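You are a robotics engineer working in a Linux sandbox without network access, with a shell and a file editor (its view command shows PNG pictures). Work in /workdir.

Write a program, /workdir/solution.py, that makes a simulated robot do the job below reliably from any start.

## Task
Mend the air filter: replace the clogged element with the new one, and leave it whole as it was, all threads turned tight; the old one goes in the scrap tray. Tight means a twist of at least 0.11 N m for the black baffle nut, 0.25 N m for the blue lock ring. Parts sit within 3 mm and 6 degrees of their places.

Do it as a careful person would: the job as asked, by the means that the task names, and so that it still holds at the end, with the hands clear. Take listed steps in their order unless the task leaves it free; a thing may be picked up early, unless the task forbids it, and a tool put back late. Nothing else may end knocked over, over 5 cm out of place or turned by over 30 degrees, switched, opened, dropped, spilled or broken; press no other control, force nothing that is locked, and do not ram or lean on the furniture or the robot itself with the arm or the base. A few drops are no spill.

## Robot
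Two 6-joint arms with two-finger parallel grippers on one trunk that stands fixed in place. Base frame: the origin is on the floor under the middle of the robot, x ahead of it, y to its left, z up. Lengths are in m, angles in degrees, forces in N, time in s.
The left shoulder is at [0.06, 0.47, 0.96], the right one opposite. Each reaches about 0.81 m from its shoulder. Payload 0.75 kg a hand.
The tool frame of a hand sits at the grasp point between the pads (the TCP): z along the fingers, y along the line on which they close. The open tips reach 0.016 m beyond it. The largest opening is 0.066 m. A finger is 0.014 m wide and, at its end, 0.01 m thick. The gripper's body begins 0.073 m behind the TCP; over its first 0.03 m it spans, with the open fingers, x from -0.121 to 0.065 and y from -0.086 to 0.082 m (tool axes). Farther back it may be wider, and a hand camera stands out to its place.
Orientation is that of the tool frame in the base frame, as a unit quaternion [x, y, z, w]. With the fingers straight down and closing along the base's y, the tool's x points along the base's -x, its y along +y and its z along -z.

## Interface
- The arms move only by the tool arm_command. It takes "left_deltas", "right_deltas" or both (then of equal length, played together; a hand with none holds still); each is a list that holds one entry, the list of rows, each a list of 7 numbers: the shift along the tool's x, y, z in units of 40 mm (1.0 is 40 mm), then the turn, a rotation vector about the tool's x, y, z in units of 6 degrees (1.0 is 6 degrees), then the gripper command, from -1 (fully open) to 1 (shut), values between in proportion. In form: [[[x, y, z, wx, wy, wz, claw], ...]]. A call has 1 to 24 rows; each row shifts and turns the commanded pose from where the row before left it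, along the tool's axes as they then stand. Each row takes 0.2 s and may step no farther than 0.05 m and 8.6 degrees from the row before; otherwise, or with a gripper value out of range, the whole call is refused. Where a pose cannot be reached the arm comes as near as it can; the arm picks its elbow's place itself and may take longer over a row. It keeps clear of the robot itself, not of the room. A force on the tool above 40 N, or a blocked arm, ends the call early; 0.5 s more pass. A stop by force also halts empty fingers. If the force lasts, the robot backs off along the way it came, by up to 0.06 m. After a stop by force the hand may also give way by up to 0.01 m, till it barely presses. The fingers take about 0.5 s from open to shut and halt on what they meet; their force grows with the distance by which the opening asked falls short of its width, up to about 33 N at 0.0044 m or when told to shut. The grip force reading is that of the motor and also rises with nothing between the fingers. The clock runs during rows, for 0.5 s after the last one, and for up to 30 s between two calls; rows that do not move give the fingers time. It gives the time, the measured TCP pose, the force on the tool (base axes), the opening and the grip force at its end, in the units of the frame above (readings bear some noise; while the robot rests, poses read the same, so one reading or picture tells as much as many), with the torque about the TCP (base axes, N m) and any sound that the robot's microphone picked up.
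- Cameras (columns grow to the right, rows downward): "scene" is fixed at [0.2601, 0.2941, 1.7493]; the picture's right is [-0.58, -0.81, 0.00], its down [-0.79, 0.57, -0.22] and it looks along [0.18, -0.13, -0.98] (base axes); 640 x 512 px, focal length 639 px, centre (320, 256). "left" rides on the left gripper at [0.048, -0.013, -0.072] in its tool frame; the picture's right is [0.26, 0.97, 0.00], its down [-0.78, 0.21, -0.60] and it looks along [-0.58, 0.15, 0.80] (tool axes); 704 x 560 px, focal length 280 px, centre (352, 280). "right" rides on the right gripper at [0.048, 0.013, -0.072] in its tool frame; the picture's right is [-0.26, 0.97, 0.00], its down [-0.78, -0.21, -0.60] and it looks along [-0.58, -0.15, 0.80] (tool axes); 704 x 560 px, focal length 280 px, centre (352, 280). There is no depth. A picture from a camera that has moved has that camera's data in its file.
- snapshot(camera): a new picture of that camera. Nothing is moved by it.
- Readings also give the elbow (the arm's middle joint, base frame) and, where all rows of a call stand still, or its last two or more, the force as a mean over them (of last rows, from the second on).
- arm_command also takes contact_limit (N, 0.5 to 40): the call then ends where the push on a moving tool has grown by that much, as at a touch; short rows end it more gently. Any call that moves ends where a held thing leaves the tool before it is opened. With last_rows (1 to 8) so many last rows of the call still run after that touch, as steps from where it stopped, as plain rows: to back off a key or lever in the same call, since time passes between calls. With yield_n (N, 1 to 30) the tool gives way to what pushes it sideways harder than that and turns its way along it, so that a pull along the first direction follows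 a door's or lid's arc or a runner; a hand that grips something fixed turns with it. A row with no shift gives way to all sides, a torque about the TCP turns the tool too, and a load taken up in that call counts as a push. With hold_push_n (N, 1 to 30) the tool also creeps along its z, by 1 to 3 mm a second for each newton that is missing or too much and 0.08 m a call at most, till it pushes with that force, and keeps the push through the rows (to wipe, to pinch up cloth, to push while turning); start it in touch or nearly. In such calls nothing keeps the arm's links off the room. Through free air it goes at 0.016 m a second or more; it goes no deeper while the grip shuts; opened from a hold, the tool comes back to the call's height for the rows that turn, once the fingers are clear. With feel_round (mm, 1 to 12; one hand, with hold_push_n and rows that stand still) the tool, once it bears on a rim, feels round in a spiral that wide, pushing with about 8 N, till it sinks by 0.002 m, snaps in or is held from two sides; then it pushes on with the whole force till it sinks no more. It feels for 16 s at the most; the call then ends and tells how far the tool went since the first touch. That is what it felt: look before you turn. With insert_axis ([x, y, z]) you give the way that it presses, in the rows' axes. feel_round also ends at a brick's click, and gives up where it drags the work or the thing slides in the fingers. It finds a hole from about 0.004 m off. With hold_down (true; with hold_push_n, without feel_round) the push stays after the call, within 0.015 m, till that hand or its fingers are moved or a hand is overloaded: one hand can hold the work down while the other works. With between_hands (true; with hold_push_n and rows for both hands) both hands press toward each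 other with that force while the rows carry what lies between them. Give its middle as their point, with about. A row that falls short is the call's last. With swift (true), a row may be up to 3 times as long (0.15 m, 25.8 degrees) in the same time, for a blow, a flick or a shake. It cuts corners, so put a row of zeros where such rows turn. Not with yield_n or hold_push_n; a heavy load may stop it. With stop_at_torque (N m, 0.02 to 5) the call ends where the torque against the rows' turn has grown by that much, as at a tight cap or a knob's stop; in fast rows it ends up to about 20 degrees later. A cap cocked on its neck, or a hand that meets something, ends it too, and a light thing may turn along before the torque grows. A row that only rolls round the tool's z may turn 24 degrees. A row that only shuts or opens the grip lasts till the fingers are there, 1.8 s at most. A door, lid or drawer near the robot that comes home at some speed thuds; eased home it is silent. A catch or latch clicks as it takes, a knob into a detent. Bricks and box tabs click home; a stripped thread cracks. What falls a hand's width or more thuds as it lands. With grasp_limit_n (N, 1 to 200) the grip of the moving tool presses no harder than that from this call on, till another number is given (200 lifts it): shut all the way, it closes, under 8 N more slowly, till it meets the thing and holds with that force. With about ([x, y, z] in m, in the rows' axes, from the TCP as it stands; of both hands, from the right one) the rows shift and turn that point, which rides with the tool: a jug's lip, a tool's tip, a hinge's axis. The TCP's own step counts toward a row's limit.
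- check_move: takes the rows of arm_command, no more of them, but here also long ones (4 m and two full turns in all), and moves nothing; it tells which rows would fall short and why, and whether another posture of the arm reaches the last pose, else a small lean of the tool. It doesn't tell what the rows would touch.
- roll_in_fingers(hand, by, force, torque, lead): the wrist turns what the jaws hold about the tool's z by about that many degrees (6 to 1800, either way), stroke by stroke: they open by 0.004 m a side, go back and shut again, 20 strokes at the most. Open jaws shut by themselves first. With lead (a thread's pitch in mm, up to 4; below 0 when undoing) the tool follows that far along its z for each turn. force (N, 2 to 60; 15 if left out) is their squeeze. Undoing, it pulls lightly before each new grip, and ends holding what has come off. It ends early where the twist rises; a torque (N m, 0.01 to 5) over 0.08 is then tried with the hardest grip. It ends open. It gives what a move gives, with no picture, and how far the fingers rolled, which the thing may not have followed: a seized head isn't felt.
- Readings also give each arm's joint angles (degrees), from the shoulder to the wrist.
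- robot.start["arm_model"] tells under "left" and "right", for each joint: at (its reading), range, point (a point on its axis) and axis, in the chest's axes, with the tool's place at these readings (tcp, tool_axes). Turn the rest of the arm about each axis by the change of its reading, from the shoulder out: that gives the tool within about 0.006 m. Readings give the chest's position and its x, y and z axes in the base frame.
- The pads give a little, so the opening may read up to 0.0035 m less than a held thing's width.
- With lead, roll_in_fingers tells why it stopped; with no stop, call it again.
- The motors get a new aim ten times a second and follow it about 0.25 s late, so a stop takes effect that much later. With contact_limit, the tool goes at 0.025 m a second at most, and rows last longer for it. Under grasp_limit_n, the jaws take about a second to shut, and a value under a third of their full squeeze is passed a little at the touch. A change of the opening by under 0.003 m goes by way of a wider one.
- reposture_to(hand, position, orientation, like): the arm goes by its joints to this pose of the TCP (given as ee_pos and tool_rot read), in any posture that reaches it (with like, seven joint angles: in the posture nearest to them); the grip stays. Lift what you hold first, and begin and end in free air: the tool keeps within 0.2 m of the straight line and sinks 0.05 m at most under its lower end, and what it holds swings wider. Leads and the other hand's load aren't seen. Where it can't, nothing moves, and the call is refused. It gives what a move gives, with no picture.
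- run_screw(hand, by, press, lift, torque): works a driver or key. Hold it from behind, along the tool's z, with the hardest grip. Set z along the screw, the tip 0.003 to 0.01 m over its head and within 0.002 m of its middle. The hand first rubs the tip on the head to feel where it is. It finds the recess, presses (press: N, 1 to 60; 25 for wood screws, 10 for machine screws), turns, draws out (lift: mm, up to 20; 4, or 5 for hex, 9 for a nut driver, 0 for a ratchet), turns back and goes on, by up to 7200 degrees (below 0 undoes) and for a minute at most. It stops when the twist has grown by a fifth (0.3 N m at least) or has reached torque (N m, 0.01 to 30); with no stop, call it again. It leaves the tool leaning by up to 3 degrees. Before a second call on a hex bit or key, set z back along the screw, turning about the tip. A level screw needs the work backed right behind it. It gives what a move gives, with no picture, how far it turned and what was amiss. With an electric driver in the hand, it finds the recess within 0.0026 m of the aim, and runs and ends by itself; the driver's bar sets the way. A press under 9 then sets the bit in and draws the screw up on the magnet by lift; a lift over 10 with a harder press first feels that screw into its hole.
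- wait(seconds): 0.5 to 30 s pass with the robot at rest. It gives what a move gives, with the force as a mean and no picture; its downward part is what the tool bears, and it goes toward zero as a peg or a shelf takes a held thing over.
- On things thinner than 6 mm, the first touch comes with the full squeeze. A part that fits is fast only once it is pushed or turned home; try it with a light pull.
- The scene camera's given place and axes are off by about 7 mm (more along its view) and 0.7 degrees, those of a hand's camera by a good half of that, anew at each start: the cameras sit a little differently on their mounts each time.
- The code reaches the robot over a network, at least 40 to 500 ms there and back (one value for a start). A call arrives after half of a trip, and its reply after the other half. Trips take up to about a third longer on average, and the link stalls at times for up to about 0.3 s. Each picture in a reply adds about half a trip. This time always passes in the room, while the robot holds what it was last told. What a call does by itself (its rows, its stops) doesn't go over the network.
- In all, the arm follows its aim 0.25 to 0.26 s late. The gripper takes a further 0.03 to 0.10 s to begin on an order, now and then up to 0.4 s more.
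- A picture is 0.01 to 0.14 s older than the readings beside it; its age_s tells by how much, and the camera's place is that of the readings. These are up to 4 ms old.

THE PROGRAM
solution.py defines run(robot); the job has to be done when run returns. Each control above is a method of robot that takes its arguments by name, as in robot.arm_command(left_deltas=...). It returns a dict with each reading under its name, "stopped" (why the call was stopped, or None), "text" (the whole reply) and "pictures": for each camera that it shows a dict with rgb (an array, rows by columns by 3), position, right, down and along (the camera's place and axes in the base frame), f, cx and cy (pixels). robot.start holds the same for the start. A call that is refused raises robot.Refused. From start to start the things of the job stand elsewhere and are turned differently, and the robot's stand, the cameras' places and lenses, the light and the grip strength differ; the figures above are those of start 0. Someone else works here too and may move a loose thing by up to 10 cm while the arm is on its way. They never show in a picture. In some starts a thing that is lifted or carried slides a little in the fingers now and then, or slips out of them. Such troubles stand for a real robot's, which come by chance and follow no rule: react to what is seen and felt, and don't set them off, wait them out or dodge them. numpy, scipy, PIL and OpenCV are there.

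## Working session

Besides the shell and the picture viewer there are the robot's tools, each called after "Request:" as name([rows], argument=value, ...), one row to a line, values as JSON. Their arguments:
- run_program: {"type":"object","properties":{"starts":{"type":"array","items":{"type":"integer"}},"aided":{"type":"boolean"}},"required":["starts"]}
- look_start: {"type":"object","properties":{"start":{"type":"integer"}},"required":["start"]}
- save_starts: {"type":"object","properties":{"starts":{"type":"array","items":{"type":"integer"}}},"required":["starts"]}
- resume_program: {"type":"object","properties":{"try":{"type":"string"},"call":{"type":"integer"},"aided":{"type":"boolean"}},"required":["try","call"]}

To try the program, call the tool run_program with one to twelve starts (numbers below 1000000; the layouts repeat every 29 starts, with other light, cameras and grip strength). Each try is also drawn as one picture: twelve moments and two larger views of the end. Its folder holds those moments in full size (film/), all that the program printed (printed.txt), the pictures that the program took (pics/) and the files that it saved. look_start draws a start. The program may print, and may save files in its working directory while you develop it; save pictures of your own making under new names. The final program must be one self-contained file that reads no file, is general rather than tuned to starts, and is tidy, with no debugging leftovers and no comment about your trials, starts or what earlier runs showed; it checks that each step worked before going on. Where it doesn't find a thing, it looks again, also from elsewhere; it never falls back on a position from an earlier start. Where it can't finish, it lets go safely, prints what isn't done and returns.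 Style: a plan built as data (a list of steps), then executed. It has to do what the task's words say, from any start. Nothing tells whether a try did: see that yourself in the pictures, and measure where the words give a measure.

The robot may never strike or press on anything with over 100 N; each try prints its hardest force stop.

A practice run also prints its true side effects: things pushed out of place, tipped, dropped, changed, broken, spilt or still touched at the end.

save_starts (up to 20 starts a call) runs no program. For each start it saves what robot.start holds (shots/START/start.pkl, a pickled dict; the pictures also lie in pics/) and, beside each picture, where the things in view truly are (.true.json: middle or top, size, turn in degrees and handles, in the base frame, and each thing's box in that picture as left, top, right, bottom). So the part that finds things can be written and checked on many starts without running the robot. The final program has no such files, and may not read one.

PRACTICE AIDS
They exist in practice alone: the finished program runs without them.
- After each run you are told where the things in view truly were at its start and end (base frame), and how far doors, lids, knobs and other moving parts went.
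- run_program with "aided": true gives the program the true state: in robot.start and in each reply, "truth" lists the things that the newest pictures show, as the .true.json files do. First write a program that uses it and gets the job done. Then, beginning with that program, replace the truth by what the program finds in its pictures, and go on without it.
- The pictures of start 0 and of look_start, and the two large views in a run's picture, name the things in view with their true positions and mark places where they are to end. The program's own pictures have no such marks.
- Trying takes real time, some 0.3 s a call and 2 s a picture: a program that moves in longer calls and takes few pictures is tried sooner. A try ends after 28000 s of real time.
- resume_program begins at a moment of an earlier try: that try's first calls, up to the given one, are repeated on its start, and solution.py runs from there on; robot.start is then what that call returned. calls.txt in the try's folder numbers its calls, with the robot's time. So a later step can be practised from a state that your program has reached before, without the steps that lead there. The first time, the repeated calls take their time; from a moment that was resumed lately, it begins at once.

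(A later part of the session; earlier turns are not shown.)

```bash
cd /workdir; wc -l dev/solution_037.py; cat src/[a-y]_*.py > /tmp/cur.py; diff -u dev/solution_037.py /tmp/cur.py | grep -v '^ ' | cut -c1-150
```

```text
1493 dev/solution_037.py
--- dev/solution_037.py	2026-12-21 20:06:13.182497358 +0000
+++ /tmp/cur.py	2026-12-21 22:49:28.082066198 +0000
@@ -19,9 +19,11 @@
+GAPE = 0.024                     # the fingers open this much wider than what they take
+LYING, TUMBLED = 104, 110        # the tilt of the bowl as it lies in its ring, and beyond which it has slid back
@@ -77,6 +79,10 @@
+def heading_of(vector):
+    return math.degrees(math.atan2(vector[1], vector[0]))
+
+
@@ -144,6 +150,7 @@
+            "brass": self.channel["yellow"] > 18,
@@ -421,6 +428,13 @@
+def loose_ring_model(eye):
+    parts = [("blue", silhouette(eye, RING, 96))]
+    if eye[2] < -0.3 * norm(eye[:2]):
+        parts.append(("any", circle(0.0255, 0.0, 32)))
+    return parts
+
+
@@ -432,11 +446,13 @@
-    lying_tilt: float
-    rest: float              # its height when set on the filter
-    leeway: float            # how much higher it may seem when it sits there
+    stances: dict            # the tilts at which it comes to rest, each with how unlikely that is
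+    rest: float = 0.0        # its height when set on the filter
+    leeway: float = 0.0      # how much higher it may seem when it sits there
+    coloured: float = 0.5    # the least share of it that shows its colour
+    ring: object = None      # the loose ring round it, by which it is seen once it has fallen over
@@ -445,7 +461,7 @@
-        self.gape = min(OPEN, self.width + 0.024)
+        self.gape = min(OPEN, self.width + GAPE)
@@ -462,6 +478,11 @@
+    def handle(self):
+        """What to take it by."""
+        return self.ring if self.ring and tilt_of(self.pose) > TUMBLED else self
+
+    @property
@@ -556,7 +577,7 @@
-        return math.degrees(math.atan2(point[1] - self.shoulder[1], point[0] - self.shoulder[0]))
+        return heading_of(point[:2] - self.shoulder[:2])
@@ -829,14 +850,38 @@
-    lying = abs(guess[2, 2]) < 0.7
+    lying = abs(guess[2, 2]) < 0.9
-    if fit.count < 24 or share_of(view, [part.colour], part.lit_points(fit.pose)) < 0.5:
+    if fit.count < 24 or share_of(view, [part.colour], part.lit_points(fit.pose)) < part.coloured:
+def judge_by_drain(view, bowl, pose):
+    """The bowl's pose, given its ring's, as the brass drain bears it out; None if the view leaves it open.
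+
+    The bowl stands in its ring, lies in it, or has slid back out of it. A ring flat on its back is
+    given a slight tilt towards the drain.
+    """
+    def shows_drain(pose, play):
+        points = [circle(play * radius, z, 16)[0] for radius in (0.001, 0.0025, 0.004) for z in (0.07, 0.076)]
+        return share_of(view, ["brass"], apply(pose, np.concatenate(points))) > 0.5 / play ** 2
+
+    tilt, place = tilt_of(pose), apply(pose, bowl.ring.waist) * (1, 1, 0)
+    if tilt < 45:
+        return pose if shows_drain(pose, 1) else None
+    if tilt > 160:
+        points = np.concatenate([circle(radius, 0.01, 36)[0] for radius in (0.007, 0.01, 0.013)])
+        brass = view.sample(view.colour["brass"], view.project(place + points))
+        return standing(place, heading_of(brass @ points)) @ bowl.ring.resting(179) if brass.sum() > 2 else None
+    for turn in (0, 180):
+        lying = standing(place, heading_of(pose[:3, 2]) + turn) @ bowl.resting(LYING)
+        if abs(lying[:3, 2] @ pose[:3, 2]) > 0.92 and shows_drain(lying, 3):
+            return lying
+    return pose if tilt > TUMBLED else None
+
+
@@ -847,7 +892,8 @@
-    mask, _ = from_above(view, part.colour, 0.75 * part.columns[0][2])
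+    level = 0.75 * part.columns[0][2]
+    mask, _ = from_above(view, part.colour, level)
@@ -858,12 +904,17 @@
-        for tilt, yaws, handicap in ((0, (0,), 0), (180, (0,), 0.15), (part.lying_tilt, range(0, 360, 15), 0.03)):
-            support, pose = fit_part(view, part, standing(place) @ part.resting(tilt), 0.016, yaws)
-            points = apply(pose, part.points)
-            rests = abs(points[:, 2].min() - 0.003) < leeway and norm(points[:, :2], axis=1).min() > 0.03
-            if support - handicap > best[0] and rests and stands_free(view, points):
-                best = support - handicap, pose
+        for tilt, handicap in part.stances.items():
+            guess = standing(place) @ part.resting(tilt)
+            if tilt % 180:
+                middle = apply(guess, np.mean(part.columns[0][1:]) * UP)
+                guess[:3, 3] += view.on_level(view.project(place + level * UP), middle[2]) - middle
+            for yaws in np.arange(0, 360, 15).reshape(4, -1) if tilt % 180 else [(0,)]:
+                support, pose = fit_part(view, part, guess, 0.016, yaws)
+                points = apply(pose, part.points)
+                rests = abs(points[:, 2].min() - 0.003) < leeway and norm(points[:, :2], axis=1).min() > 0.03
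+                if support - handicap > best[0] and rests and stands_free(view, points):
+                    best = support - handicap, pose
@@ -881,12 +932,15 @@
-        element = dict(grip_height=0.028, width=0.0236, lying_tilt=90, rest=0.059, leeway=0.003, reversible=True)
+        element = dict(grip_height=0.028, width=0.0236, stances={0: 0, 90: 0.03, 180: 0.15}, rest=0.059, leeway=0.003,
+                       reversible=True)
+        ring = Part("lock ring", "blue", RING, loose_ring_model, loose_ring_model, grip_height=0.0, width=0.0577,
+                    stances=dict.fromkeys((95, 117, 137, 180), 0.03), coloured=0.25)
-            "bowl": Part("bowl", "blue", RING + BOWL + DRAIN, bowl_model, bowl_model,
-                         grip_height=0.050, width=0.0368, lying_tilt=100, rest=0.0544, leeway=0.0035, sink=0.005),
-            "nut": Part("baffle nut", "black", NUT, nut_model, close_nut_model,
-                        grip_height=0.021, width=0.0215, lying_tilt=103, rest=0.095, leeway=0.0005),
+            "bowl": Part("bowl", "blue", RING + BOWL + DRAIN, bowl_model, bowl_model, grip_height=0.050, width=0.0368,
+                         stances={0: 0}, rest=0.0544, leeway=0.0035, sink=0.005, ring=ring),
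+            "nut": Part("baffle nut", "black", NUT, nut_model, close_nut_model, grip_height=0.021, width=0.0215,
+                        stances={0: 0, 103: 0.03, 180: 0.15}, rest=0.095, leeway=0.0005),
@@ -944,16 +998,22 @@
-        found = [(0.0, None)] if part.pose is None else [fit_part(view, part, part.pose)]
+        found = [(0.0, None)]
+        if part.pose is not None:
+            found = [fit_part(view, part.ring if part.ring and tilt_of(part.pose) > 45 else part, part.pose)]
-            found.append(search_part(view, part))
+            found += [search_part(view, shape) for shape in (part, part.ring) if shape]
-        support, pose = max(found, key=lambda fit: fit[0])
-        if support < 0.5 or support < 0.62 and pose[2, 3] < 0.04:
-            return False
-        part.pose, part.lost = pose, False
-        return True
+        found.sort(key=lambda fit: -fit[0])
+        for support, pose in found:
+            if support < max(0.5, found[0][0] - 0.15) or support < 0.62 and pose[2, 3] < 0.04:
+                break
+            pose = judge_by_drain(view, part, pose) if part.ring else pose
+            if pose is not None:
+                part.pose, part.lost = pose, False
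+                return True
+        return False
@@ -962,7 +1022,7 @@
-            places.sort(key=lambda place: norm(place[:2] - near[:2]))
+            places = sorted([near * (1, 1, 0), *places], key=lambda place: norm(place[:2] - near[:2]))
@@ -1017,7 +1077,10 @@
-        shape = np.r_[hand_points(part.gape), hand_points(part.gape) - 0.04 * UP]
+        shape = hand_points(part.handle.gape)
+        shape = np.r_[shape, shape - 0.04 * UP]
+        if arm.load:
+            shape = np.r_[shape, [apply(arm.hold, part.height * UP)]]
@@ -1094,48 +1157,52 @@
-        arm.open(part.gape)
+        arm.open(arm.opening + GAPE)
-        axis, tilt, ways = part.pose[:3, 2], tilt_of(part.pose), []
+        axis, tilt, handle, ways = part.pose[:3, 2], tilt_of(part.pose), part.handle, []
-            middle = apply(part.pose, part.waist)
+            middle = apply(part.pose, handle.waist)
-        heading = math.degrees(math.atan2(axis[1], axis[0]))
-        for yaw in (heading, heading + 180) if 12 < tilt < 168 else range(0, 360, 15):
+        crosswise = 12 < tilt < 168 or handle is not part
+        for yaw in heading_of(axis) + np.array([0, 180]) if crosswise else range(0, 360, 15):
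-                ways.append((math.degrees(math.acos(abs(along) if part.reversible else along)) / 10, tool))
+                slant = math.degrees(math.acos(abs(along) if part.reversible else along))
+                if handle is part:
+                    ways.append((slant / 10, tool))
+                elif tool[:2, 2] @ axis[:2] < 1e-6:       # not over the bowl, which sticks out on the other side
+                    ways.append((abs(slant - min(tilt, 163)) / 10, tool))
-        planned = part.pose
+        planned, handle = part.pose, part.handle
-        hover = part.height - part.grip_height + TIP + 0.012
+        hover = handle.height - handle.grip_height + TIP + 0.012
-            shift = apply(part.pose, part.waist) - apply(planned, part.waist)
+            shift = apply(part.pose, handle.waist) - apply(planned, handle.waist)
-                arm.open(part.gape)
+                arm.open(handle.gape)
-        arm.shut(FIRM, part.width)
+        arm.shut(FIRM if handle is part else HARDEST, handle.width)
@@ -1144,8 +1211,17 @@
+        if handle is not part:
+            self.upend(arm)
+    def upend(self, arm):
+        """Tip the held ring farther over, so that the bowl slides home in it."""
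+        place, tilt = arm.tool[:3, 3], tilt_of(arm.tool @ arm.hold)
+        lean = np.clip(arm.slant - np.sign(arm.slant) * (tilt + 25), -45, 45)
+        side = np.copysign(90, wrap(yaw_of(arm.tool) - arm.bearing(place)))
+        self.travel(arm, pointing_down(place, arm.bearing(place) + side) @ frame(turned((0, lean, 0))))
+
@@ -1168,7 +1244,8 @@
-        tilts = {np.sign(arm.slant) * max(0.0, abs(arm.slant) - lean) for lean in (52, 44, 36, 28, 15)}
+        least = LYING - 6 if arm.opening > part.width + 0.012 else 0.0       # held by its ring, it could slide out
+        tilts = {np.sign(arm.slant) * max(least, abs(arm.slant) - lean) for lean in (52, 44, 36, 28, 15)}
@@ -1195,7 +1272,7 @@
-        part.pose = raised(part.pose, excess(0.0, apply(part.pose, part.points)[:, 2].min()))
+        part.pose = raised(part.pose, excess(0.0, apply(part.pose, part.handle.points)[:, 2].min()))
@@ -1247,7 +1324,7 @@
-        self.hand.open(min(OPEN, thread.width + 0.024))
+        self.hand.open(thread.width + GAPE)
@@ -1326,7 +1403,7 @@
-        if part.on_filter or self.hand.load is part:
+        if part.on_filter or self.hand.load is part or tilt_of(part.pose) > 12:
```

```bash
cd /workdir; cat runs/037_start522/printed.txt; echo; for d in runs/0*; do if [ -f $d/printed.txt ] && grep -q "slipped" $d/printed.txt; then echo "$d: $(grep -c slipped $d/printed.txt) $(grep slipped $d/printed.txt | head -1) | $(tail -1 $d/printed.txt | cut -c1-50)"; fi; done; cat dev/sum.py
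```

```text
Trying to set the bowl and its ring aside: the bowl slipped out of the fingers.
Trying to put the bowl and its ring back: the fingers shut to 0.0309 m instead of 0.0368 m.
Trying to put the bowl and its ring back: the bowl could not be taken up.
Trying to put the bowl and its ring back: the bowl could not be taken up.
Trying to put the bowl and its ring back: the bowl could not be taken up.
Trying to put the bowl and its ring back: the fingers shut to 0.0312 m instead of 0.0368 m.
Not done: put the bowl and its ring back; turn the lock ring tight; see that the clogged element still lies in the scrap tray; take the hands clear.

runs/018_start1: 1 Trying to set the bowl and its ring aside: the bowl slipped out of the fingers. | Not done: set the bowl and its ring aside; unscrew
runs/018_start12: 1 Trying to put the bowl and its ring back: the bowl slipped out of the fingers. | Not done: put the bowl and its ring back; turn the
runs/018_start2: 1 Trying to put the bowl and its ring back: the bowl slipped out of the fingers. | Not done: put the bowl and its ring back; turn the
runs/023_start14: 2 Trying to fetch: the bowl slipped out of the fingers. | The filter is mended and the clogged element is in
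runs/024_start129: 1 Trying to put the bowl and its ring back: the bowl slipped out of the fingers. | The filter is mended and the clogged element is in
runs/026_start203: 1 Trying to set the bowl and its ring aside: the bowl slipped out of the fingers. | The filter is mended and the clogged element is in
runs/030_start211: 1 Trying to set the bowl and its ring aside: the bowl slipped out of the fingers. | The filter is mended and the clogged element is in
runs/036_start504: 1 Trying to put the bowl and its ring back: the bowl slipped out of the fingers. | The filter is mended and the clogged element is in
runs/036_start505: 1 Trying to set the bowl and its ring aside: the bowl slipped out of the fingers. | The filter is mended and the clogged element is in
runs/037_start522: 1 Trying to set the bowl and its ring aside: the bowl slipped out of the fingers. | Not done: put the bowl and its ring back; turn the
runs/037_start523: 1 Trying to put the bowl and its ring back: the bowl slipped out of the fingers. | The filter is mended and the clogged element is in
import re,sys,glob
for d in sorted(glob.glob('/workdir/runs/'+sys.argv[1])):
    print('==',d.split('/')[-1]); step='';h=[];hold=[]
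    for l in open(d+'/dbg.txt'):
        l=l.strip()
        if ' STEP ' in l:
            if h and len(sys.argv)>2: print('  ',step,h)
            step=l.split('STEP')[1].split()[0]; h=[]
        m=re.search(r'height (\S+) ',l)
        if m: h.append(float(m[1]))
        if 'tighten' in l: print('   s'+step,'tighten',l.split('tighten')[1].strip()[-60:],'n',len(h),'dz %.1f'%(h[0]-h[-1]))
        elif re.search('TROUBLE|STOP|text|pick .*False',l) or (re.search('sight .* False',l) and step not in '01'): print('   s'+step,l[:170])
        m=re.search(r'(sight .* True|hold .* at) \[(\S+), (\S+), (\S+)\] tilt (\S+)  TRUE \[(\S+), (\S+)\] foot (\S+) tilt (\S+)',l)
        if m and float(m[9])<10:
            e=((float(m[2])-float(m[6]))**2+(float(m[3])-float(m[7]))**2)**.5
            if e>6: print('   s'+step,'OFF',l[:150])
```

```bash
cd /workdir; rm -rf src_topple; cp -r src src_topple; cp src_037/*.py src/; cat src/[a-y]_*.py > solution.py; md5sum solution.py dev/solution_037.py; awk 'length>120' solution.py | wc -l; grep -n "open(\|import \|pickle\|truth" solution.py | grep -v "\.open(\|def open"; ls runs/037_start514 runs/037_start514/film; ls runs/037_start514/pics | tail -4
```

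```text
5c572fcf4772d199a6ed002528e365a2  solution.py
5c572fcf4772d199a6ed002528e365a2  dev/solution_037.py
0
7:import itertools
8:import math
9:from dataclasses import dataclass
11:import cv2
12:import numpy as np
13:from scipy import ndimage
14:from scipy.spatial.transform import Rotation
runs/037_start514:
calls.txt
film
film.png
pics
printed.txt
solution.py

runs/037_start514/film:
00_0s.png
01_44s.png
02_72s.png
03_109s.png
04_156s.png
05_226s.png
06_282s.png
07_399s.png
08_552s.png
09_717s.png
10_797s.png
11_914s.png
524_left.json
524_left.png
525_left.json
525_left.png
```

Request:
run_program(starts=[600,601,602,603,604,605,606,607,608,609,610,611])

```text
start 600: the program ran to its end; ended at 1069 s after 502 calls; force stops 0; side effects: none; picture: runs/040_start600/film.png
truly, at the start (base frame, m): yellow swirl ring middle [0.365, 0.13, 0.796], turned -90.0 degrees; new element middle [0.368, -0.044, 0.755], turned -29.0 degrees; clear filter bowl middle [0.365, 0.13, 0.831], turned -90.0 degrees; black baffle nut middle [0.365, 0.13, 0.836], turned -90.0 degrees; blue lock ring middle [0.365, 0.13, 0.797], turned -90.0 degrees; clogged element middle [0.365, 0.13, 0.814], turned -90.0 degrees; filter scrap top [0.311, 0.392, 0.744], turned -92.0 degrees; scrap tray middle [0.311, 0.392, 0.754], turned -92.0 degrees; leaflet middle [0.623, 0.022, 0.873], turned -102.0 degrees
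truly, at the end (base frame, m): yellow swirl ring middle [0.365, 0.13, 0.796], turned -90.0 degrees; new element middle [0.365, 0.13, 0.814], turned -30.0 degrees; clear filter bowl middle [0.365, 0.13, 0.831], turned -91.0 degrees; black baffle nut middle [0.365, 0.13, 0.836], turned -7.0 degrees; blue lock ring middle [0.365, 0.13, 0.797], turned 99.0 degrees; clogged element middle [0.313, 0.392, 0.759], turned -60.0 degrees; filter scrap top [0.312, 0.392, 0.744], turned -92.0 degrees; green abrasive flap middle [0.331, -0.444, 0.766], turned 0.0 degrees; blue abrasive flap middle [0.395, -0.444, 0.766], turned 0.0 degrees; blue abrasive flap middle [0.331, -0.49, 0.766], turned 0.0 degrees; red abrasive flap middle [0.395, -0.49, 0.766], turned 0.0 degrees; scrap tray middle [0.312, 0.392, 0.754], turned -92.0 degrees; red abrasive flap middle [0.459, -0.444, 0.766], turned 0.0 degrees; red abrasive flap middle [0.331, -0.536, 0.766], turned 0.0 degrees; green abrasive flap middle [0.395, -0.536, 0.766], turned 0.0 degrees; blue abrasive flap middle [0.459, -0.49, 0.766], turned 0.0 degrees
The filter is mended and the clogged element is in the scrap tray.

start 601: the program ran to its end; ended at 394 s after 225 calls; force stops 0; side effects: none; picture: runs/040_start601/film.png
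truly, at the start (base frame, m): yellow swirl ring middle [0.465, 0.08, 0.796], turned -90.0 degrees; new element middle [0.484, -0.104, 0.755], turned 168.0 degrees; clear filter bowl middle [0.465, 0.08, 0.831], turned -90.0 degrees; black baffle nut middle [0.465, 0.08, 0.836], turned -90.0 degrees; blue lock ring middle [0.465, 0.08, 0.797], turned -90.0 degrees; clogged element middle [0.465, 0.08, 0.814], turned -90.0 degrees; filter scrap top [0.459, 0.346, 0.744], turned -77.0 degrees; leaflet middle [0.678, 0.045, 0.873], turned -82.0 degrees; scrap tray middle [0.459, 0.346, 0.754], turned -77.0 degrees
truly, at the end (base frame, m): yellow swirl ring middle [0.465, 0.08, 0.796], turned -90.0 degrees; new element middle [0.484, -0.104, 0.755], turned 168.0 degrees; clear filter bowl middle [0.384, 0.195, 0.779], turned -44.0 degrees; black baffle nut middle [0.552, 0.029, 0.747], turned 101.0 degrees; blue lock ring middle [0.384, 0.196, 0.748], turned 8.0 degrees; clogged element middle [0.465, 0.08, 0.814], turned -90.0 degrees; filter scrap top [0.459, 0.346, 0.744], turned -77.0 degrees; green abrasive flap middle [0.431, -0.494, 0.766], turned 0.0 degrees; blue abrasive flap middle [0.431, -0.54, 0.766], turned 0.0 degrees; scrap tray middle [0.459, 0.346, 0.754], turned -77.0 degrees; blue abrasive flap middle [0.495, -0.494, 0.766], turned 0.0 degrees; red abrasive flap middle [0.495, -0.54, 0.766], turned 0.0 degrees; red abrasive flap middle [0.431, -0.586, 0.766], turned 0.0 degrees; cream flap holder middle [0.495, -0.54, 0.747], turned -90.0 degrees; red abrasive flap middle [0.559, -0.494, 0.766], turned 0.0 degrees; green abrasive flap middle [0.495, -0.586, 0.766], turned 0.0 degrees
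Trying to unscrew the baffle nut: the baffle nut is not seen on its thread.
Trying to unscrew the baffle nut: the baffle nut is not seen on its thread.
Trying to unscrew the baffle nut: the baffle nut is not seen on its thread.
Trying to unscrew the baffle nut: the baffle nut is not seen on its thread.
Trying to unscrew the baffle nut: the baffle nut is not seen on its thread.
Not done: unscrew the baffle nut; set the baffle nut aside; put the clogged element in the scrap tray; put the new element on the filter; put the baffle nut on the stud; turn the baffle nut tight; put the bowl and its ring back; turn the lock ring tight; see that the clogged element still lies in the scrap tray; take the hands clear.

start 602: the program ran to its end; ended at 847 s after 458 calls; force stops 0; side effects: none; picture: runs/040_start602/film.png
truly, at the start (base frame, m): yellow swirl ring middle [0.315, 0.08, 0.796], turned -90.0 degrees; new element middle [0.352, -0.095, 0.755], turned -116.0 degrees; clear filter bowl middle [0.315, 0.08, 0.831], turned -90.0 degrees; black baffle nut middle [0.315, 0.08, 0.836], turned -90.0 degrees; blue lock ring middle [0.315, 0.08, 0.797], turned -90.0 degrees; clogged element middle [0.315, 0.08, 0.814], turned -90.0 degrees; filter scrap top [0.424, 0.245, 0.744], turned -90.0 degrees; scrap tray middle [0.424, 0.245, 0.754], turned -90.0 degrees; leaflet middle [0.619, 0.197, 0.873], turned -93.0 degrees
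truly, at the end (base frame, m): yellow swirl ring middle [0.315, 0.08, 0.796], turned -85.0 degrees; new element middle [0.315, 0.08, 0.814], turned -142.0 degrees; clear filter bowl middle [0.315, 0.08, 0.831], turned -88.0 degrees; black baffle nut middle [0.315, 0.08, 0.836], turned 79.0 degrees; blue lock ring middle [0.315, 0.08, 0.797], turned 135.0 degrees; clogged element middle [0.429, 0.239, 0.759], turned -180.0 degrees; filter scrap top [0.424, 0.245, 0.744], turned -90.0 degrees; blue abrasive flap middle [0.345, -0.494, 0.766], turned 0.0 degrees; red abrasive flap middle [0.409, -0.494, 0.766], turned 0.0 degrees; green abrasive flap middle [0.281, -0.494, 0.766], turned 0.0 degrees; red abrasive flap middle [0.345, -0.54, 0.766], turned 0.0 degrees; blue abrasive flap middle [0.409, -0.54, 0.766], turned 0.0 degrees; blue abrasive flap middle [0.281, -0.54, 0.766], turned 0.0 degrees; cream flap holder middle [0.345, -0.54, 0.747], turned -90.0 degrees; green abrasive flap middle [0.345, -0.586, 0.766], turned 0.0 degrees; green abrasive flap middle [0.409, -0.586, 0.766], turned 0.0 degrees
The filter is mended and the clogged element is in the scrap tray.

start 603: the program ran to its end; ended at 921 s after 495 calls; force stops 0; side effects: none; picture: runs/040_start603/film.png
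truly, at the start (base frame, m): yellow swirl ring middle [0.365, 0.08, 0.796], turned -90.0 degrees; new element middle [0.358, -0.115, 0.755], turned 94.0 degrees; clear filter bowl middle [0.365, 0.08, 0.831], turned -90.0 degrees; black baffle nut middle [0.365, 0.08, 0.836], turned -90.0 degrees; blue lock ring middle [0.365, 0.08, 0.797], turned -90.0 degrees; clogged element middle [0.365, 0.08, 0.814], turned -90.0 degrees; filter scrap top [0.344, 0.253, 0.744], turned -72.0 degrees; scrap tray middle [0.344, 0.253, 0.754], turned -72.0 degrees; leaflet middle [0.6, 0.128, 0.873], turned -105.0 degrees
truly, at the end (base frame, m): new element middle [0.365, 0.08, 0.814], turned 94.0 degrees; clear filter bowl middle [0.365, 0.08, 0.831], turned -81.0 degrees; black baffle nut middle [0.365, 0.08, 0.836], turned 31.0 degrees; blue lock ring middle [0.365, 0.08, 0.797], turned -160.0 degrees; clogged element middle [0.345, 0.249, 0.759], turned -45.0 degrees; filter scrap top [0.344, 0.252, 0.744], turned -72.0 degrees; green abrasive flap middle [0.331, -0.494, 0.766], turned 0.0 degrees; blue abrasive flap middle [0.395, -0.494, 0.766], turned 0.0 degrees; red abrasive flap middle [0.459, -0.494, 0.766], turned 0.0 degrees; blue abrasive flap middle [0.331, -0.54, 0.766], turned 0.0 degrees; red abrasive flap middle [0.395, -0.54, 0.766], turned 0.0 degrees; blue abrasive flap middle [0.459, -0.54, 0.766], turned 0.0 degrees; cream flap holder middle [0.395, -0.54, 0.747], turned -90.0 degrees; red abrasive flap middle [0.331, -0.586, 0.766], turned 0.0 degrees; green abrasive flap middle [0.395, -0.586, 0.766], turned 0.0 degrees; scrap tray middle [0.344, 0.252, 0.754], turned -72.0 degrees
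The filter is mended and the clogged element is in the scrap tray.

start 604: the program ran to its end; ended at 846 s after 512 calls; force stops 0; side effects: none; picture: runs/040_start604/film.png
truly, at the start (base frame, m): yellow swirl ring middle [0.415, 0.08, 0.796], turned -90.0 degrees; new element middle [0.527, -0.077, 0.755], turned -152.0 degrees; clear filter bowl middle [0.415, 0.08, 0.831], turned -90.0 degrees; black baffle nut middle [0.415, 0.08, 0.836], turned -90.0 degrees; blue lock ring middle [0.415, 0.08, 0.797], turned -90.0 degrees; clogged element middle [0.415, 0.08, 0.814], turned -90.0 degrees; filter scrap top [0.347, 0.3, 0.744], turned -94.0 degrees; scrap tray middle [0.347, 0.3, 0.754], turned -94.0 degrees
truly, at the end (base frame, m): new element middle [0.415, 0.08, 0.814], turned -152.0 degrees; clear filter bowl middle [0.415, 0.08, 0.831], turned -89.0 degrees; black baffle nut middle [0.415, 0.08, 0.836], turned 26.0 degrees; blue lock ring middle [0.415, 0.08, 0.797], turned 102.0 degrees; clogged element middle [0.348, 0.299, 0.759], turned -75.0 degrees; filter scrap top [0.348, 0.299, 0.744], turned -94.0 degrees; green abrasive flap middle [0.381, -0.494, 0.766], turned 0.0 degrees; blue abrasive flap middle [0.445, -0.494, 0.766], turned 0.0 degrees; blue abrasive flap middle [0.381, -0.54, 0.766], turned 0.0 degrees; scrap tray middle [0.348, 0.299, 0.754], turned -94.0 degrees; red abrasive flap middle [0.445, -0.54, 0.766], turned 0.0 degrees; red abrasive flap middle [0.509, -0.494, 0.766], turned 0.0 degrees; red abrasive flap middle [0.381, -0.586, 0.766], turned 0.0 degrees; cream flap holder middle [0.445, -0.54, 0.747], turned -90.0 degrees; green abrasive flap middle [0.445, -0.586, 0.766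], turned 0.0 degrees; blue abrasive flap middle [0.509, -0.54, 0.766], turned 0.0 degrees
The filter is mended and the clogged element is in the scrap tray.

start 605: the program ran to its end; ended at 881 s after 512 calls; force stops 0; side effects: none; picture: runs/040_start605/film.png
truly, at the start (base frame, m): yellow swirl ring middle [0.465, 0.08, 0.796], turned -90.0 degrees; new element middle [0.516, -0.171, 0.755], turned -12.0 degrees; clear filter bowl middle [0.465, 0.08, 0.831], turned -90.0 degrees; black baffle nut middle [0.465, 0.08, 0.836], turned -90.0 degrees; blue lock ring middle [0.465, 0.08, 0.797], turned -90.0 degrees; clogged element middle [0.465, 0.08, 0.814], turned -90.0 degrees; filter scrap top [0.526, 0.313, 0.744], turned -98.0 degrees; scrap tray middle [0.526, 0.313, 0.754], turned -98.0 degrees
truly, at the end (base frame, m): new element middle [0.465, 0.08, 0.814], turned -14.0 degrees; clear filter bowl middle [0.465, 0.081, 0.831], turned -91.0 degrees; black baffle nut middle [0.465, 0.08, 0.836], turned -19.0 degrees; blue lock ring middle [0.465, 0.08, 0.797], turned 126.0 degrees; clogged element middle [0.526, 0.312, 0.759], turned -75.0 degrees; filter scrap top [0.526, 0.313, 0.744], turned -98.0 degrees; green abrasive flap middle [0.431, -0.494, 0.766], turned 0.0 degrees; blue abrasive flap middle [0.431, -0.54, 0.766], turned 0.0 degrees; blue abrasive flap middle [0.495, -0.494, 0.766], turned 0.0 degrees; red abrasive flap middle [0.431, -0.586, 0.766], turned 0.0 degrees; red abrasive flap middle [0.495, -0.54, 0.766], turned 0.0 degrees; cream flap holder middle [0.495, -0.54, 0.747], turned -90.0 degrees; red abrasive flap middle [0.559, -0.494, 0.766], turned 0.0 degrees; scrap tray middle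 [0.526, 0.313, 0.754], turned -98.0 degrees; green abrasive flap middle [0.495, -0.586, 0.766], turned 0.0 degrees
The filter is mended and the clogged element is in the scrap tray.

start 606: the program ran to its end; ended at 814 s after 459 calls; force stops 0; side effects: none; picture: runs/040_start606/film.png
truly, at the start (base frame, m): yellow swirl ring middle [0.365, 0.13, 0.796], turned -90.0 degrees; new element middle [0.485, 0.077, 0.755], turned 78.0 degrees; clear filter bowl middle [0.365, 0.13, 0.831], turned -90.0 degrees; black baffle nut middle [0.365, 0.13, 0.836], turned -90.0 degrees; blue lock ring middle [0.365, 0.13, 0.797], turned -90.0 degrees; clogged element middle [0.365, 0.13, 0.814], turned -90.0 degrees; filter scrap top [0.434, 0.325, 0.744], turned -76.0 degrees; scrap tray middle [0.434, 0.325, 0.754], turned -76.0 degrees; leaflet middle [0.674, 0.022, 0.873], turned -101.0 degrees
truly, at the end (base frame, m): new element middle [0.365, 0.13, 0.814], turned 77.0 degrees; clear filter bowl middle [0.365, 0.13, 0.831], turned -91.0 degrees; black baffle nut middle [0.365, 0.13, 0.836], turned 62.0 degrees; blue lock ring middle [0.365, 0.13, 0.797], turned 99.0 degrees; clogged element middle [0.436, 0.322, 0.759], turned -60.0 degrees; filter scrap top [0.434, 0.324, 0.744], turned -76.0 degrees; green abrasive flap middle [0.331, -0.444, 0.766], turned 0.0 degrees; blue abrasive flap middle [0.395, -0.444, 0.766], turned 0.0 degrees; blue abrasive flap middle [0.331, -0.49, 0.766], turned 0.0 degrees; red abrasive flap middle [0.395, -0.49, 0.766], turned 0.0 degrees; red abrasive flap middle [0.459, -0.444, 0.766], turned 0.0 degrees; red abrasive flap middle [0.331, -0.536, 0.766], turned 0.0 degrees; green abrasive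 flap middle [0.395, -0.536, 0.766], turned 0.0 degrees; blue abrasive flap middle [0.459, -0.49, 0.766], turned 0.0 degrees; cream flap holder middle [0.395, -0.49, 0.747], turned -90.0 degrees; scrap tray middle [0.434, 0.324, 0.754], turned -76.0 degrees
The filter is mended and the clogged element is in the scrap tray.

start 607: the program ran to its end; ended at 994 s after 515 calls; force stops 0; side effects: none; picture: runs/040_start607/film.png
truly, at the start (base frame, m): yellow swirl ring middle [0.465, 0.08, 0.796], turned -90.0 degrees; new element middle [0.542, -0.233, 0.755], turned -125.0 degrees; clear filter bowl middle [0.465, 0.08, 0.831], turned -90.0 degrees; black baffle nut middle [0.465, 0.08, 0.836], turned -90.0 degrees; blue lock ring middle [0.465, 0.08, 0.797], turned -90.0 degrees; clogged element middle [0.465, 0.08, 0.814], turned -90.0 degrees; filter scrap top [0.433, 0.295, 0.744], turned -120.0 degrees; scrap tray middle [0.433, 0.295, 0.754], turned -120.0 degrees; leaflet middle [0.714, 0.085, 0.873], turned -109.0 degrees
truly, at the end (base frame, m): new element middle [0.465, 0.08, 0.814], turned -126.0 degrees; clear filter bowl middle [0.465, 0.08, 0.831], turned -100.0 degrees; black baffle nut middle [0.465, 0.08, 0.836], turned -13.0 degrees; blue lock ring middle [0.465, 0.08, 0.797], turned 135.0 degrees; clogged element middle [0.41, 0.293, 0.759], turned -60.0 degrees; filter scrap top [0.433, 0.295, 0.744], turned -120.0 degrees; green abrasive flap middle [0.431, -0.494, 0.766], turned 0.0 degrees; blue abrasive flap middle [0.431, -0.54, 0.766], turned 0.0 degrees; blue abrasive flap middle [0.495, -0.494, 0.766], turned 0.0 degrees; scrap tray middle [0.433, 0.295, 0.754], turned -120.0 degrees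; red abrasive flap middle [0.431, -0.586, 0.766], turned 0.0 degrees; red abrasive flap middle [0.495, -0.54, 0.766], turned 0.0 degrees; cream flap holder middle [0.495, -0.54, 0.747], turned -90.0 degrees; red abrasive flap middle [0.559, -0.494, 0.766], turned 0.0 degrees; green abrasive flap middle [0.495, -0.586, 0.766], turned 0.0 degrees
Trying to set the bowl and its ring aside: the bowl slipped out of the fingers.
Trying to set the bowl and its ring aside: the bowl slipped out of the fingers.
The filter is mended and the clogged element is in the scrap tray.

start 608: the program ran to its end; ended at 793 s after 461 calls; force stops 0; side effects: none; picture: runs/040_start608/film.png
truly, at the start (base frame, m): yellow swirl ring middle [0.465, 0.13, 0.796], turned -90.0 degrees; new element middle [0.349, 0.058, 0.755], turned -67.0 degrees; clear filter bowl middle [0.465, 0.13, 0.831], turned -90.0 degrees; black baffle nut middle [0.465, 0.13, 0.836], turned -90.0 degrees; blue lock ring middle [0.465, 0.13, 0.797], turned -90.0 degrees; clogged element middle [0.465, 0.13, 0.814], turned -90.0 degrees; filter scrap top [0.395, 0.355, 0.744], turned -76.0 degrees; scrap tray middle [0.395, 0.355, 0.754], turned -76.0 degrees
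truly, at the end (base frame, m): yellow swirl ring middle [0.465, 0.13, 0.796], turned -90.0 degrees; new element middle [0.465, 0.13, 0.814], turned -77.0 degrees; clear filter bowl middle [0.466, 0.13, 0.831], turned -89.0 degrees; black baffle nut middle [0.465, 0.13, 0.836], turned 82.0 degrees; blue lock ring middle [0.465, 0.13, 0.797], turned 141.0 degrees; clogged element middle [0.395, 0.356, 0.759], turned -59.0 degrees; filter scrap top [0.395, 0.355, 0.744], turned -76.0 degrees; green abrasive flap middle [0.431, -0.444, 0.766], turned 0.0 degrees; blue abrasive flap middle [0.431, -0.49, 0.766], turned 0.0 degrees; scrap tray middle [0.395, 0.355, 0.754], turned -76.0 degrees; blue abrasive flap middle [0.495, -0.444, 0.766], turned 0.0 degrees; red abrasive flap middle [0.431, -0.536, 0.766], turned 0.0 degrees; red abrasive flap middle [0.495, -0.49, 0.766], turned 0.0 degrees; green abrasive flap middle [0.495, -0.536, 0.766], turned 0.0 degrees; cream flap holder middle [0.495, -0.49, 0.747], turned -90.0 degrees; red abrasive flap middle [0.559, -0.444, 0.766], turned 0.0 degrees
The filter is mended and the clogged element is in the scrap tray.

start 609: the program ran to its end; ended at 922 s after 480 calls; force stops 0; side effects: none; picture: runs/040_start609/film.png
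truly, at the start (base frame, m): yellow swirl ring middle [0.515, 0.13, 0.796], turned -90.0 degrees; new element middle [0.45, -0.127, 0.755], turned -66.0 degrees; clear filter bowl middle [0.515, 0.13, 0.831], turned -90.0 degrees; black baffle nut middle [0.515, 0.13, 0.836], turned -90.0 degrees; blue lock ring middle [0.515, 0.13, 0.797], turned -90.0 degrees; clogged element middle [0.515, 0.13, 0.814], turned -90.0 degrees; filter scrap top [0.526, 0.359, 0.744], turned -104.0 degrees; scrap tray middle [0.526, 0.359, 0.754], turned -104.0 degrees; leaflet middle [0.757, 0.22, 0.873], turned -106.0 degrees
truly, at the end (base frame, m): new element middle [0.515, 0.13, 0.814], turned -65.0 degrees; clear filter bowl middle [0.515, 0.13, 0.831], turned -89.0 degrees; black baffle nut middle [0.515, 0.13, 0.836], turned -29.0 degrees; blue lock ring middle [0.515, 0.13, 0.797], turned 72.0 degrees; clogged element middle [0.527, 0.357, 0.759], turned -45.0 degrees; filter scrap top [0.527, 0.359, 0.744], turned -104.0 degrees; green abrasive flap middle [0.481, -0.444, 0.766], turned 0.0 degrees; blue abrasive flap middle [0.481, -0.49, 0.766], turned 0.0 degrees; red abrasive flap middle [0.481, -0.536, 0.766], turned 0.0 degrees; blue abrasive flap middle [0.545, -0.444, 0.766], turned 0.0 degrees; scrap tray middle [0.527, 0.359, 0.754], turned -104.0 degrees; red abrasive flap middle [0.545, -0.49, 0.766], turned 0.0 degrees; cream flap holder middle [0.545, -0.49, 0.747], turned -90.0 degrees; red abrasive flap middle [0.609, -0.444, 0.766], turned 0.0 degrees; blue abrasive flap middle [0.609, -0.49, 0.766], turned 0.0 degrees
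The filter is mended and the clogged element is in the scrap tray.

start 610: the program ran to its end; ended at 1053 s after 464 calls; force stops 0; side effects: none; picture: runs/040_start610/film.png
truly, at the start (base frame, m): yellow swirl ring middle [0.415, 0.08, 0.796], turned -90.0 degrees; new element middle [0.521, -0.148, 0.755], turned -175.0 degrees; clear filter bowl middle [0.415, 0.08, 0.831], turned -90.0 degrees; black baffle nut middle [0.415, 0.08, 0.836], turned -90.0 degrees; blue lock ring middle [0.415, 0.08, 0.797], turned -90.0 degrees; clogged element middle [0.415, 0.08, 0.814], turned -90.0 degrees; filter scrap top [0.378, 0.295, 0.744], turned -73.0 degrees; scrap tray middle [0.378, 0.295, 0.754], turned -73.0 degrees; leaflet middle [0.659, 0.03, 0.873], turned -89.0 degrees
truly, at the end (base frame, m): yellow swirl ring middle [0.415, 0.08, 0.796], turned -89.0 degrees; new element middle [0.416, 0.08, 0.814], turned -132.0 degrees; clear filter bowl middle [0.415, 0.08, 0.831], turned -90.0 degrees; black baffle nut middle [0.415, 0.08, 0.836], turned -12.0 degrees; blue lock ring middle [0.415, 0.08, 0.797], turned 125.0 degrees; clogged element middle [0.376, 0.296, 0.759], turned -59.0 degrees; filter scrap top [0.378, 0.295, 0.744], turned -73.0 degrees; green abrasive flap middle [0.381, -0.494, 0.766], turned 0.0 degrees; blue abrasive flap middle [0.445, -0.494, 0.766], turned 0.0 degrees; blue abrasive flap middle [0.381, -0.54, 0.766], turned 0.0 degrees; scrap tray middle [0.378, 0.295, 0.754], turned -73.0 degrees; red abrasive flap middle [0.445, -0.54, 0.766], turned 0.0 degrees; red abrasive flap middle [0.381, -0.586, 0.766], turned 0.0 degrees; red abrasive flap middle [0.509, -0.494, 0.766], turned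 0.0 degrees; cream flap holder middle [0.445, -0.54, 0.747], turned -90.0 degrees; green abrasive flap middle [0.445, -0.586, 0.766], turned 0.0 degrees
The filter is mended and the clogged element is in the scrap tray.

start 611: the program ran to its end; ended at 789 s after 444 calls; force stops 0; side effects: none; picture: runs/040_start611/film.png
truly, at the start (base frame, m): yellow swirl ring middle [0.465, 0.08, 0.796], turned -90.0 degrees; new element middle [0.349, 0.185, 0.755], turned -29.0 degrees; clear filter bowl middle [0.465, 0.08, 0.831], turned -90.0 degrees; black baffle nut middle [0.465, 0.08, 0.836], turned -90.0 degrees; blue lock ring middle [0.465, 0.08, 0.797], turned -90.0 degrees; clogged element middle [0.465, 0.08, 0.814], turned -90.0 degrees; filter scrap top [0.407, 0.304, 0.744], turned -105.0 degrees; scrap tray middle [0.407, 0.304, 0.754], turned -105.0 degrees
truly, at the end (base frame, m): clear filter bowl middle [0.464, 0.08, 0.831], turned -90.0 degrees; black baffle nut middle [0.465, 0.08, 0.836], turned 88.0 degrees; blue lock ring middle [0.465, 0.08, 0.797], turned 142.0 degrees; clogged element middle [0.409, 0.304, 0.759], turned -75.0 degrees; filter scrap top [0.407, 0.304, 0.744], turned -105.0 degrees; green abrasive flap middle [0.431, -0.494, 0.766], turned 0.0 degrees; scrap tray middle [0.407, 0.304, 0.754], turned -105.0 degrees; blue abrasive flap middle [0.431, -0.54, 0.766], turned 0.0 degrees; blue abrasive flap middle [0.495, -0.494, 0.766], turned 0.0 degrees; red abrasive flap middle [0.495, -0.54, 0.766], turned 0.0 degrees; red abrasive flap middle [0.431, -0.586, 0.766], turned 0.0 degrees; cream flap holder middle [0.495, -0.54, 0.747], turned -90.0 degrees; red abrasive flap middle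 [0.559, -0.494, 0.766], turned 0.0 degrees; green abrasive flap middle [0.495, -0.586, 0.766], turned 0.0 degrees; blue abrasive flap middle [0.559, -0.54, 0.766], turned 0.0 degrees
The filter is mended and the clogged element is in the scrap tray.
```

```bash
cd /workdir; d=runs/040_start601; grep -n "" $d/calls.txt | sed -n 150,200p | cut -c1-150; ls $d/pics | grep png | tail -32 | tr '\n' ' '
```

```text
150:150 290.9 s arm_command
151:151 291.9 s arm_command
152:152 295.6 s arm_command
153:153 295.7 s snapshot
154:154 297.6 s arm_command
155:155 299.8 s arm_command
156:156 303.5 s arm_command
157:157 304.6 s arm_command
158:158 308.2 s arm_command
159:159 308.4 s snapshot
160:160 310.4 s arm_command
161:161 312.1 s arm_command
162:162 313.5 s arm_command
163:163 315.2 s arm_command
164:164 317.2 s arm_command
165:165 320.9 s arm_command
166:166 322.0 s arm_command
167:167 325.7 s arm_command
168:168 325.9 s snapshot
169:169 327.0 s arm_command
170:170 328.1 s arm_command
171:171 330.0 s arm_command
172:172 330.8 s arm_command
173:173 331.7 s arm_command
174:174 333.4 s arm_command
175:175 334.2 s arm_command
176:176 334.4 s snapshot
177:177 336.1 s arm_command
178:178 336.2 s snapshot
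179:179 338.2 s arm_command
180:180 338.4 s snapshot
181:181 339.5 s arm_command
182:182 340.4 s arm_command
183:183 342.3 s arm_command
184:184 343.2 s arm_command
185:185 344.0 s arm_command
186:186 345.7 s arm_command
187:187 346.6 s arm_command
188:188 346.8 s snapshot
189:189 348.4 s arm_command
190:190 348.6 s snapshot
191:191 350.9 s arm_command
192:192 352.6 s arm_command
193:193 354.0 s arm_command
194:194 354.2 s snapshot
195:195 355.3 s arm_command
196:196 356.2 s arm_command
197:197 358.1 s arm_command
198:198 358.9 s arm_command
199:199 359.8 s arm_command
200:200 361.3 s arm_command
085_left.png 090_left.png 094_left.png 097_left.png 101_left.png 105_left.png 107_left.png 114_left.png 120_left.png 124_left.png 127_left.png 136_left.png 143_left.png 154_left.png 163_left.png 171_left.png 178_left.png 186_left.png 193_left.png 203_left.png 211_left.png 213_left.png 216_left.png 224_left.png 226_left.png 230_left.png 239_left.png 242_left.png 244_left.png 253_left.png 255_left.png 258_left.png 
```

View /workdir/runs/040_start601/film.png

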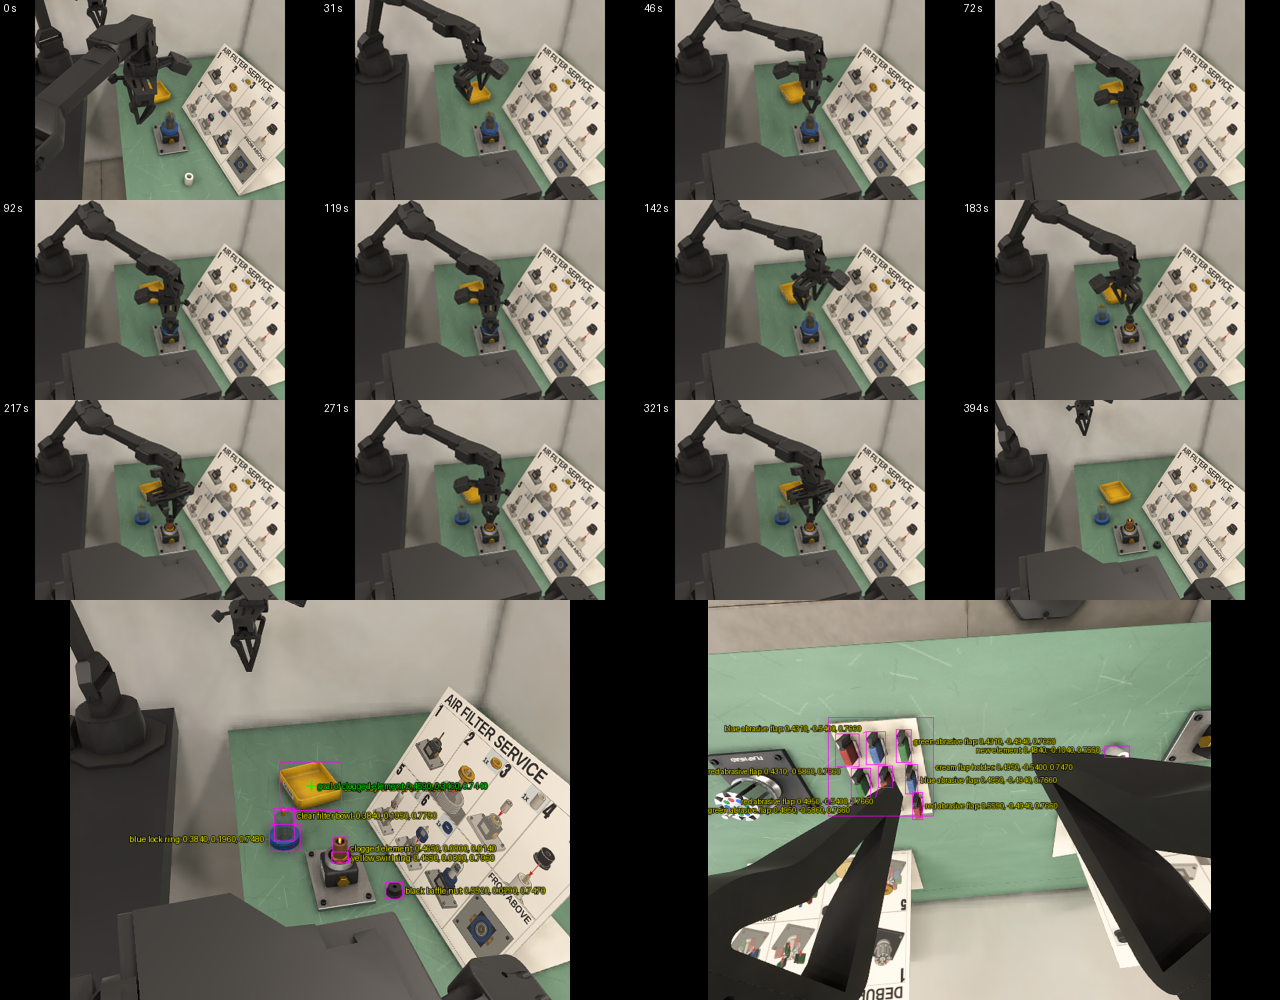

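```bash
cd /workdir; python3 - <<'E'
import cv2,numpy as np
d='runs/040_start601/pics/'
ns=[136,143,154,163,171,178,186,193,203,211,213,216]
ims=[]
for n in ns:
    im=cv2.imread(f'{d}{n:03d}_left.png')[170:420,210:500]; im=cv2.resize(im,None,fx=1.15,fy=1.15); cv2.putText(im,str(n),(5,20),0,.7,(0,0,255),2); ims.append(im)
cv2.imwrite('/tmp/a.png',np.vstack([np.hstack(ims[i:i+4]) for i in range(0,12,4)]))
E
sed -n 100,170p runs/040_start601/calls.txt | grep snapshot | tr '\n' ';'
```

```text
101 193.5 s snapshot;109 208.9 s snapshot;115 221.7 s snapshot;125 240.0 s snapshot;133 255.2 s snapshot;140 269.3 s snapshot;146 281.3 s snapshot;153 295.7 s snapshot;159 308.4 s snapshot;168 325.9 s snapshot;
```

View /tmp/a.png

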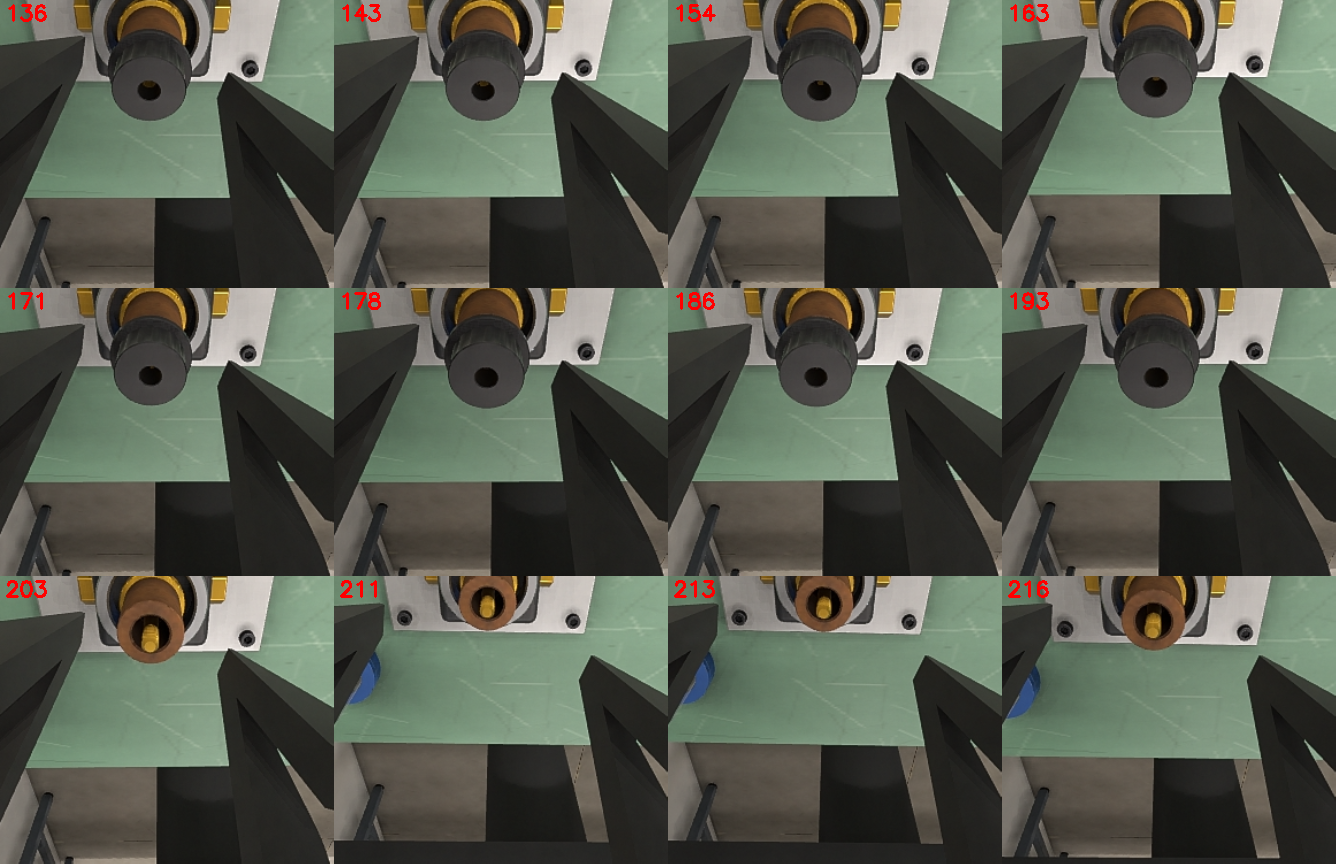

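```bash
cd /workdir; ls runs/040_start601/film; python3 - <<'E'
import cv2,numpy as np,glob
fs=sorted(glob.glob('runs/040_start601/film/*.png'))
ims=[]
for f in fs[-3:]:
    im=cv2.imread(f); h,w=im.shape[:2]; print(im.shape)
    im=im[int(.35*h):int(.85*h),int(.35*w):int(.8*w)]; ims.append(cv2.resize(im,(450,400),interpolation=cv2.INTER_CUBIC))
cv2.imwrite('/tmp/a.png',np.hstack(ims))
E
```

```text
00_0s.png
01_31s.png
02_46s.png
03_72s.png
04_92s.png
05_119s.png
06_142s.png
07_183s.png
08_217s.png
09_271s.png
10_321s.png
11_394s.png
(400, 640, 3)
(400, 640, 3)
(400, 640, 3)
```

View /tmp/a.png

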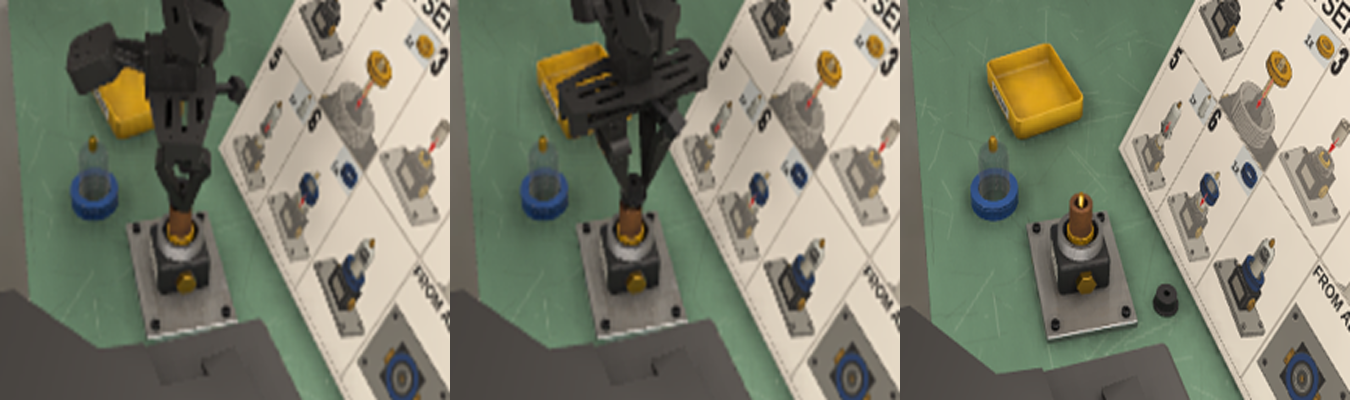

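```bash
cd /workdir; cat > solution.py <<'E'
def run(robot):
    def show(tag,r):
        t=[(x['centre'],x['tilt']) for x in r.get('truth',[]) if 'nut' in x['name']]
        print(tag,r['time'],t,r.get('left_ee_pos'),r.get('left_opening'),r.get('left_contact_force'),[l for l in r['text'].split('\n') if 'sound' in l or 'thud' in l])
    show('start',robot.start)
    show('pic',robot.snapshot(camera='left'))
    for k in range(4):
        show('roll',robot.arm_command(left_deltas=[[[0,0,0,0,0,3.85,-0.379]]*3]))
        show('pic',robot.snapshot(camera='left'))
    show('scene',robot.snapshot(camera='scene'))
E
```

```text
(no output)
```

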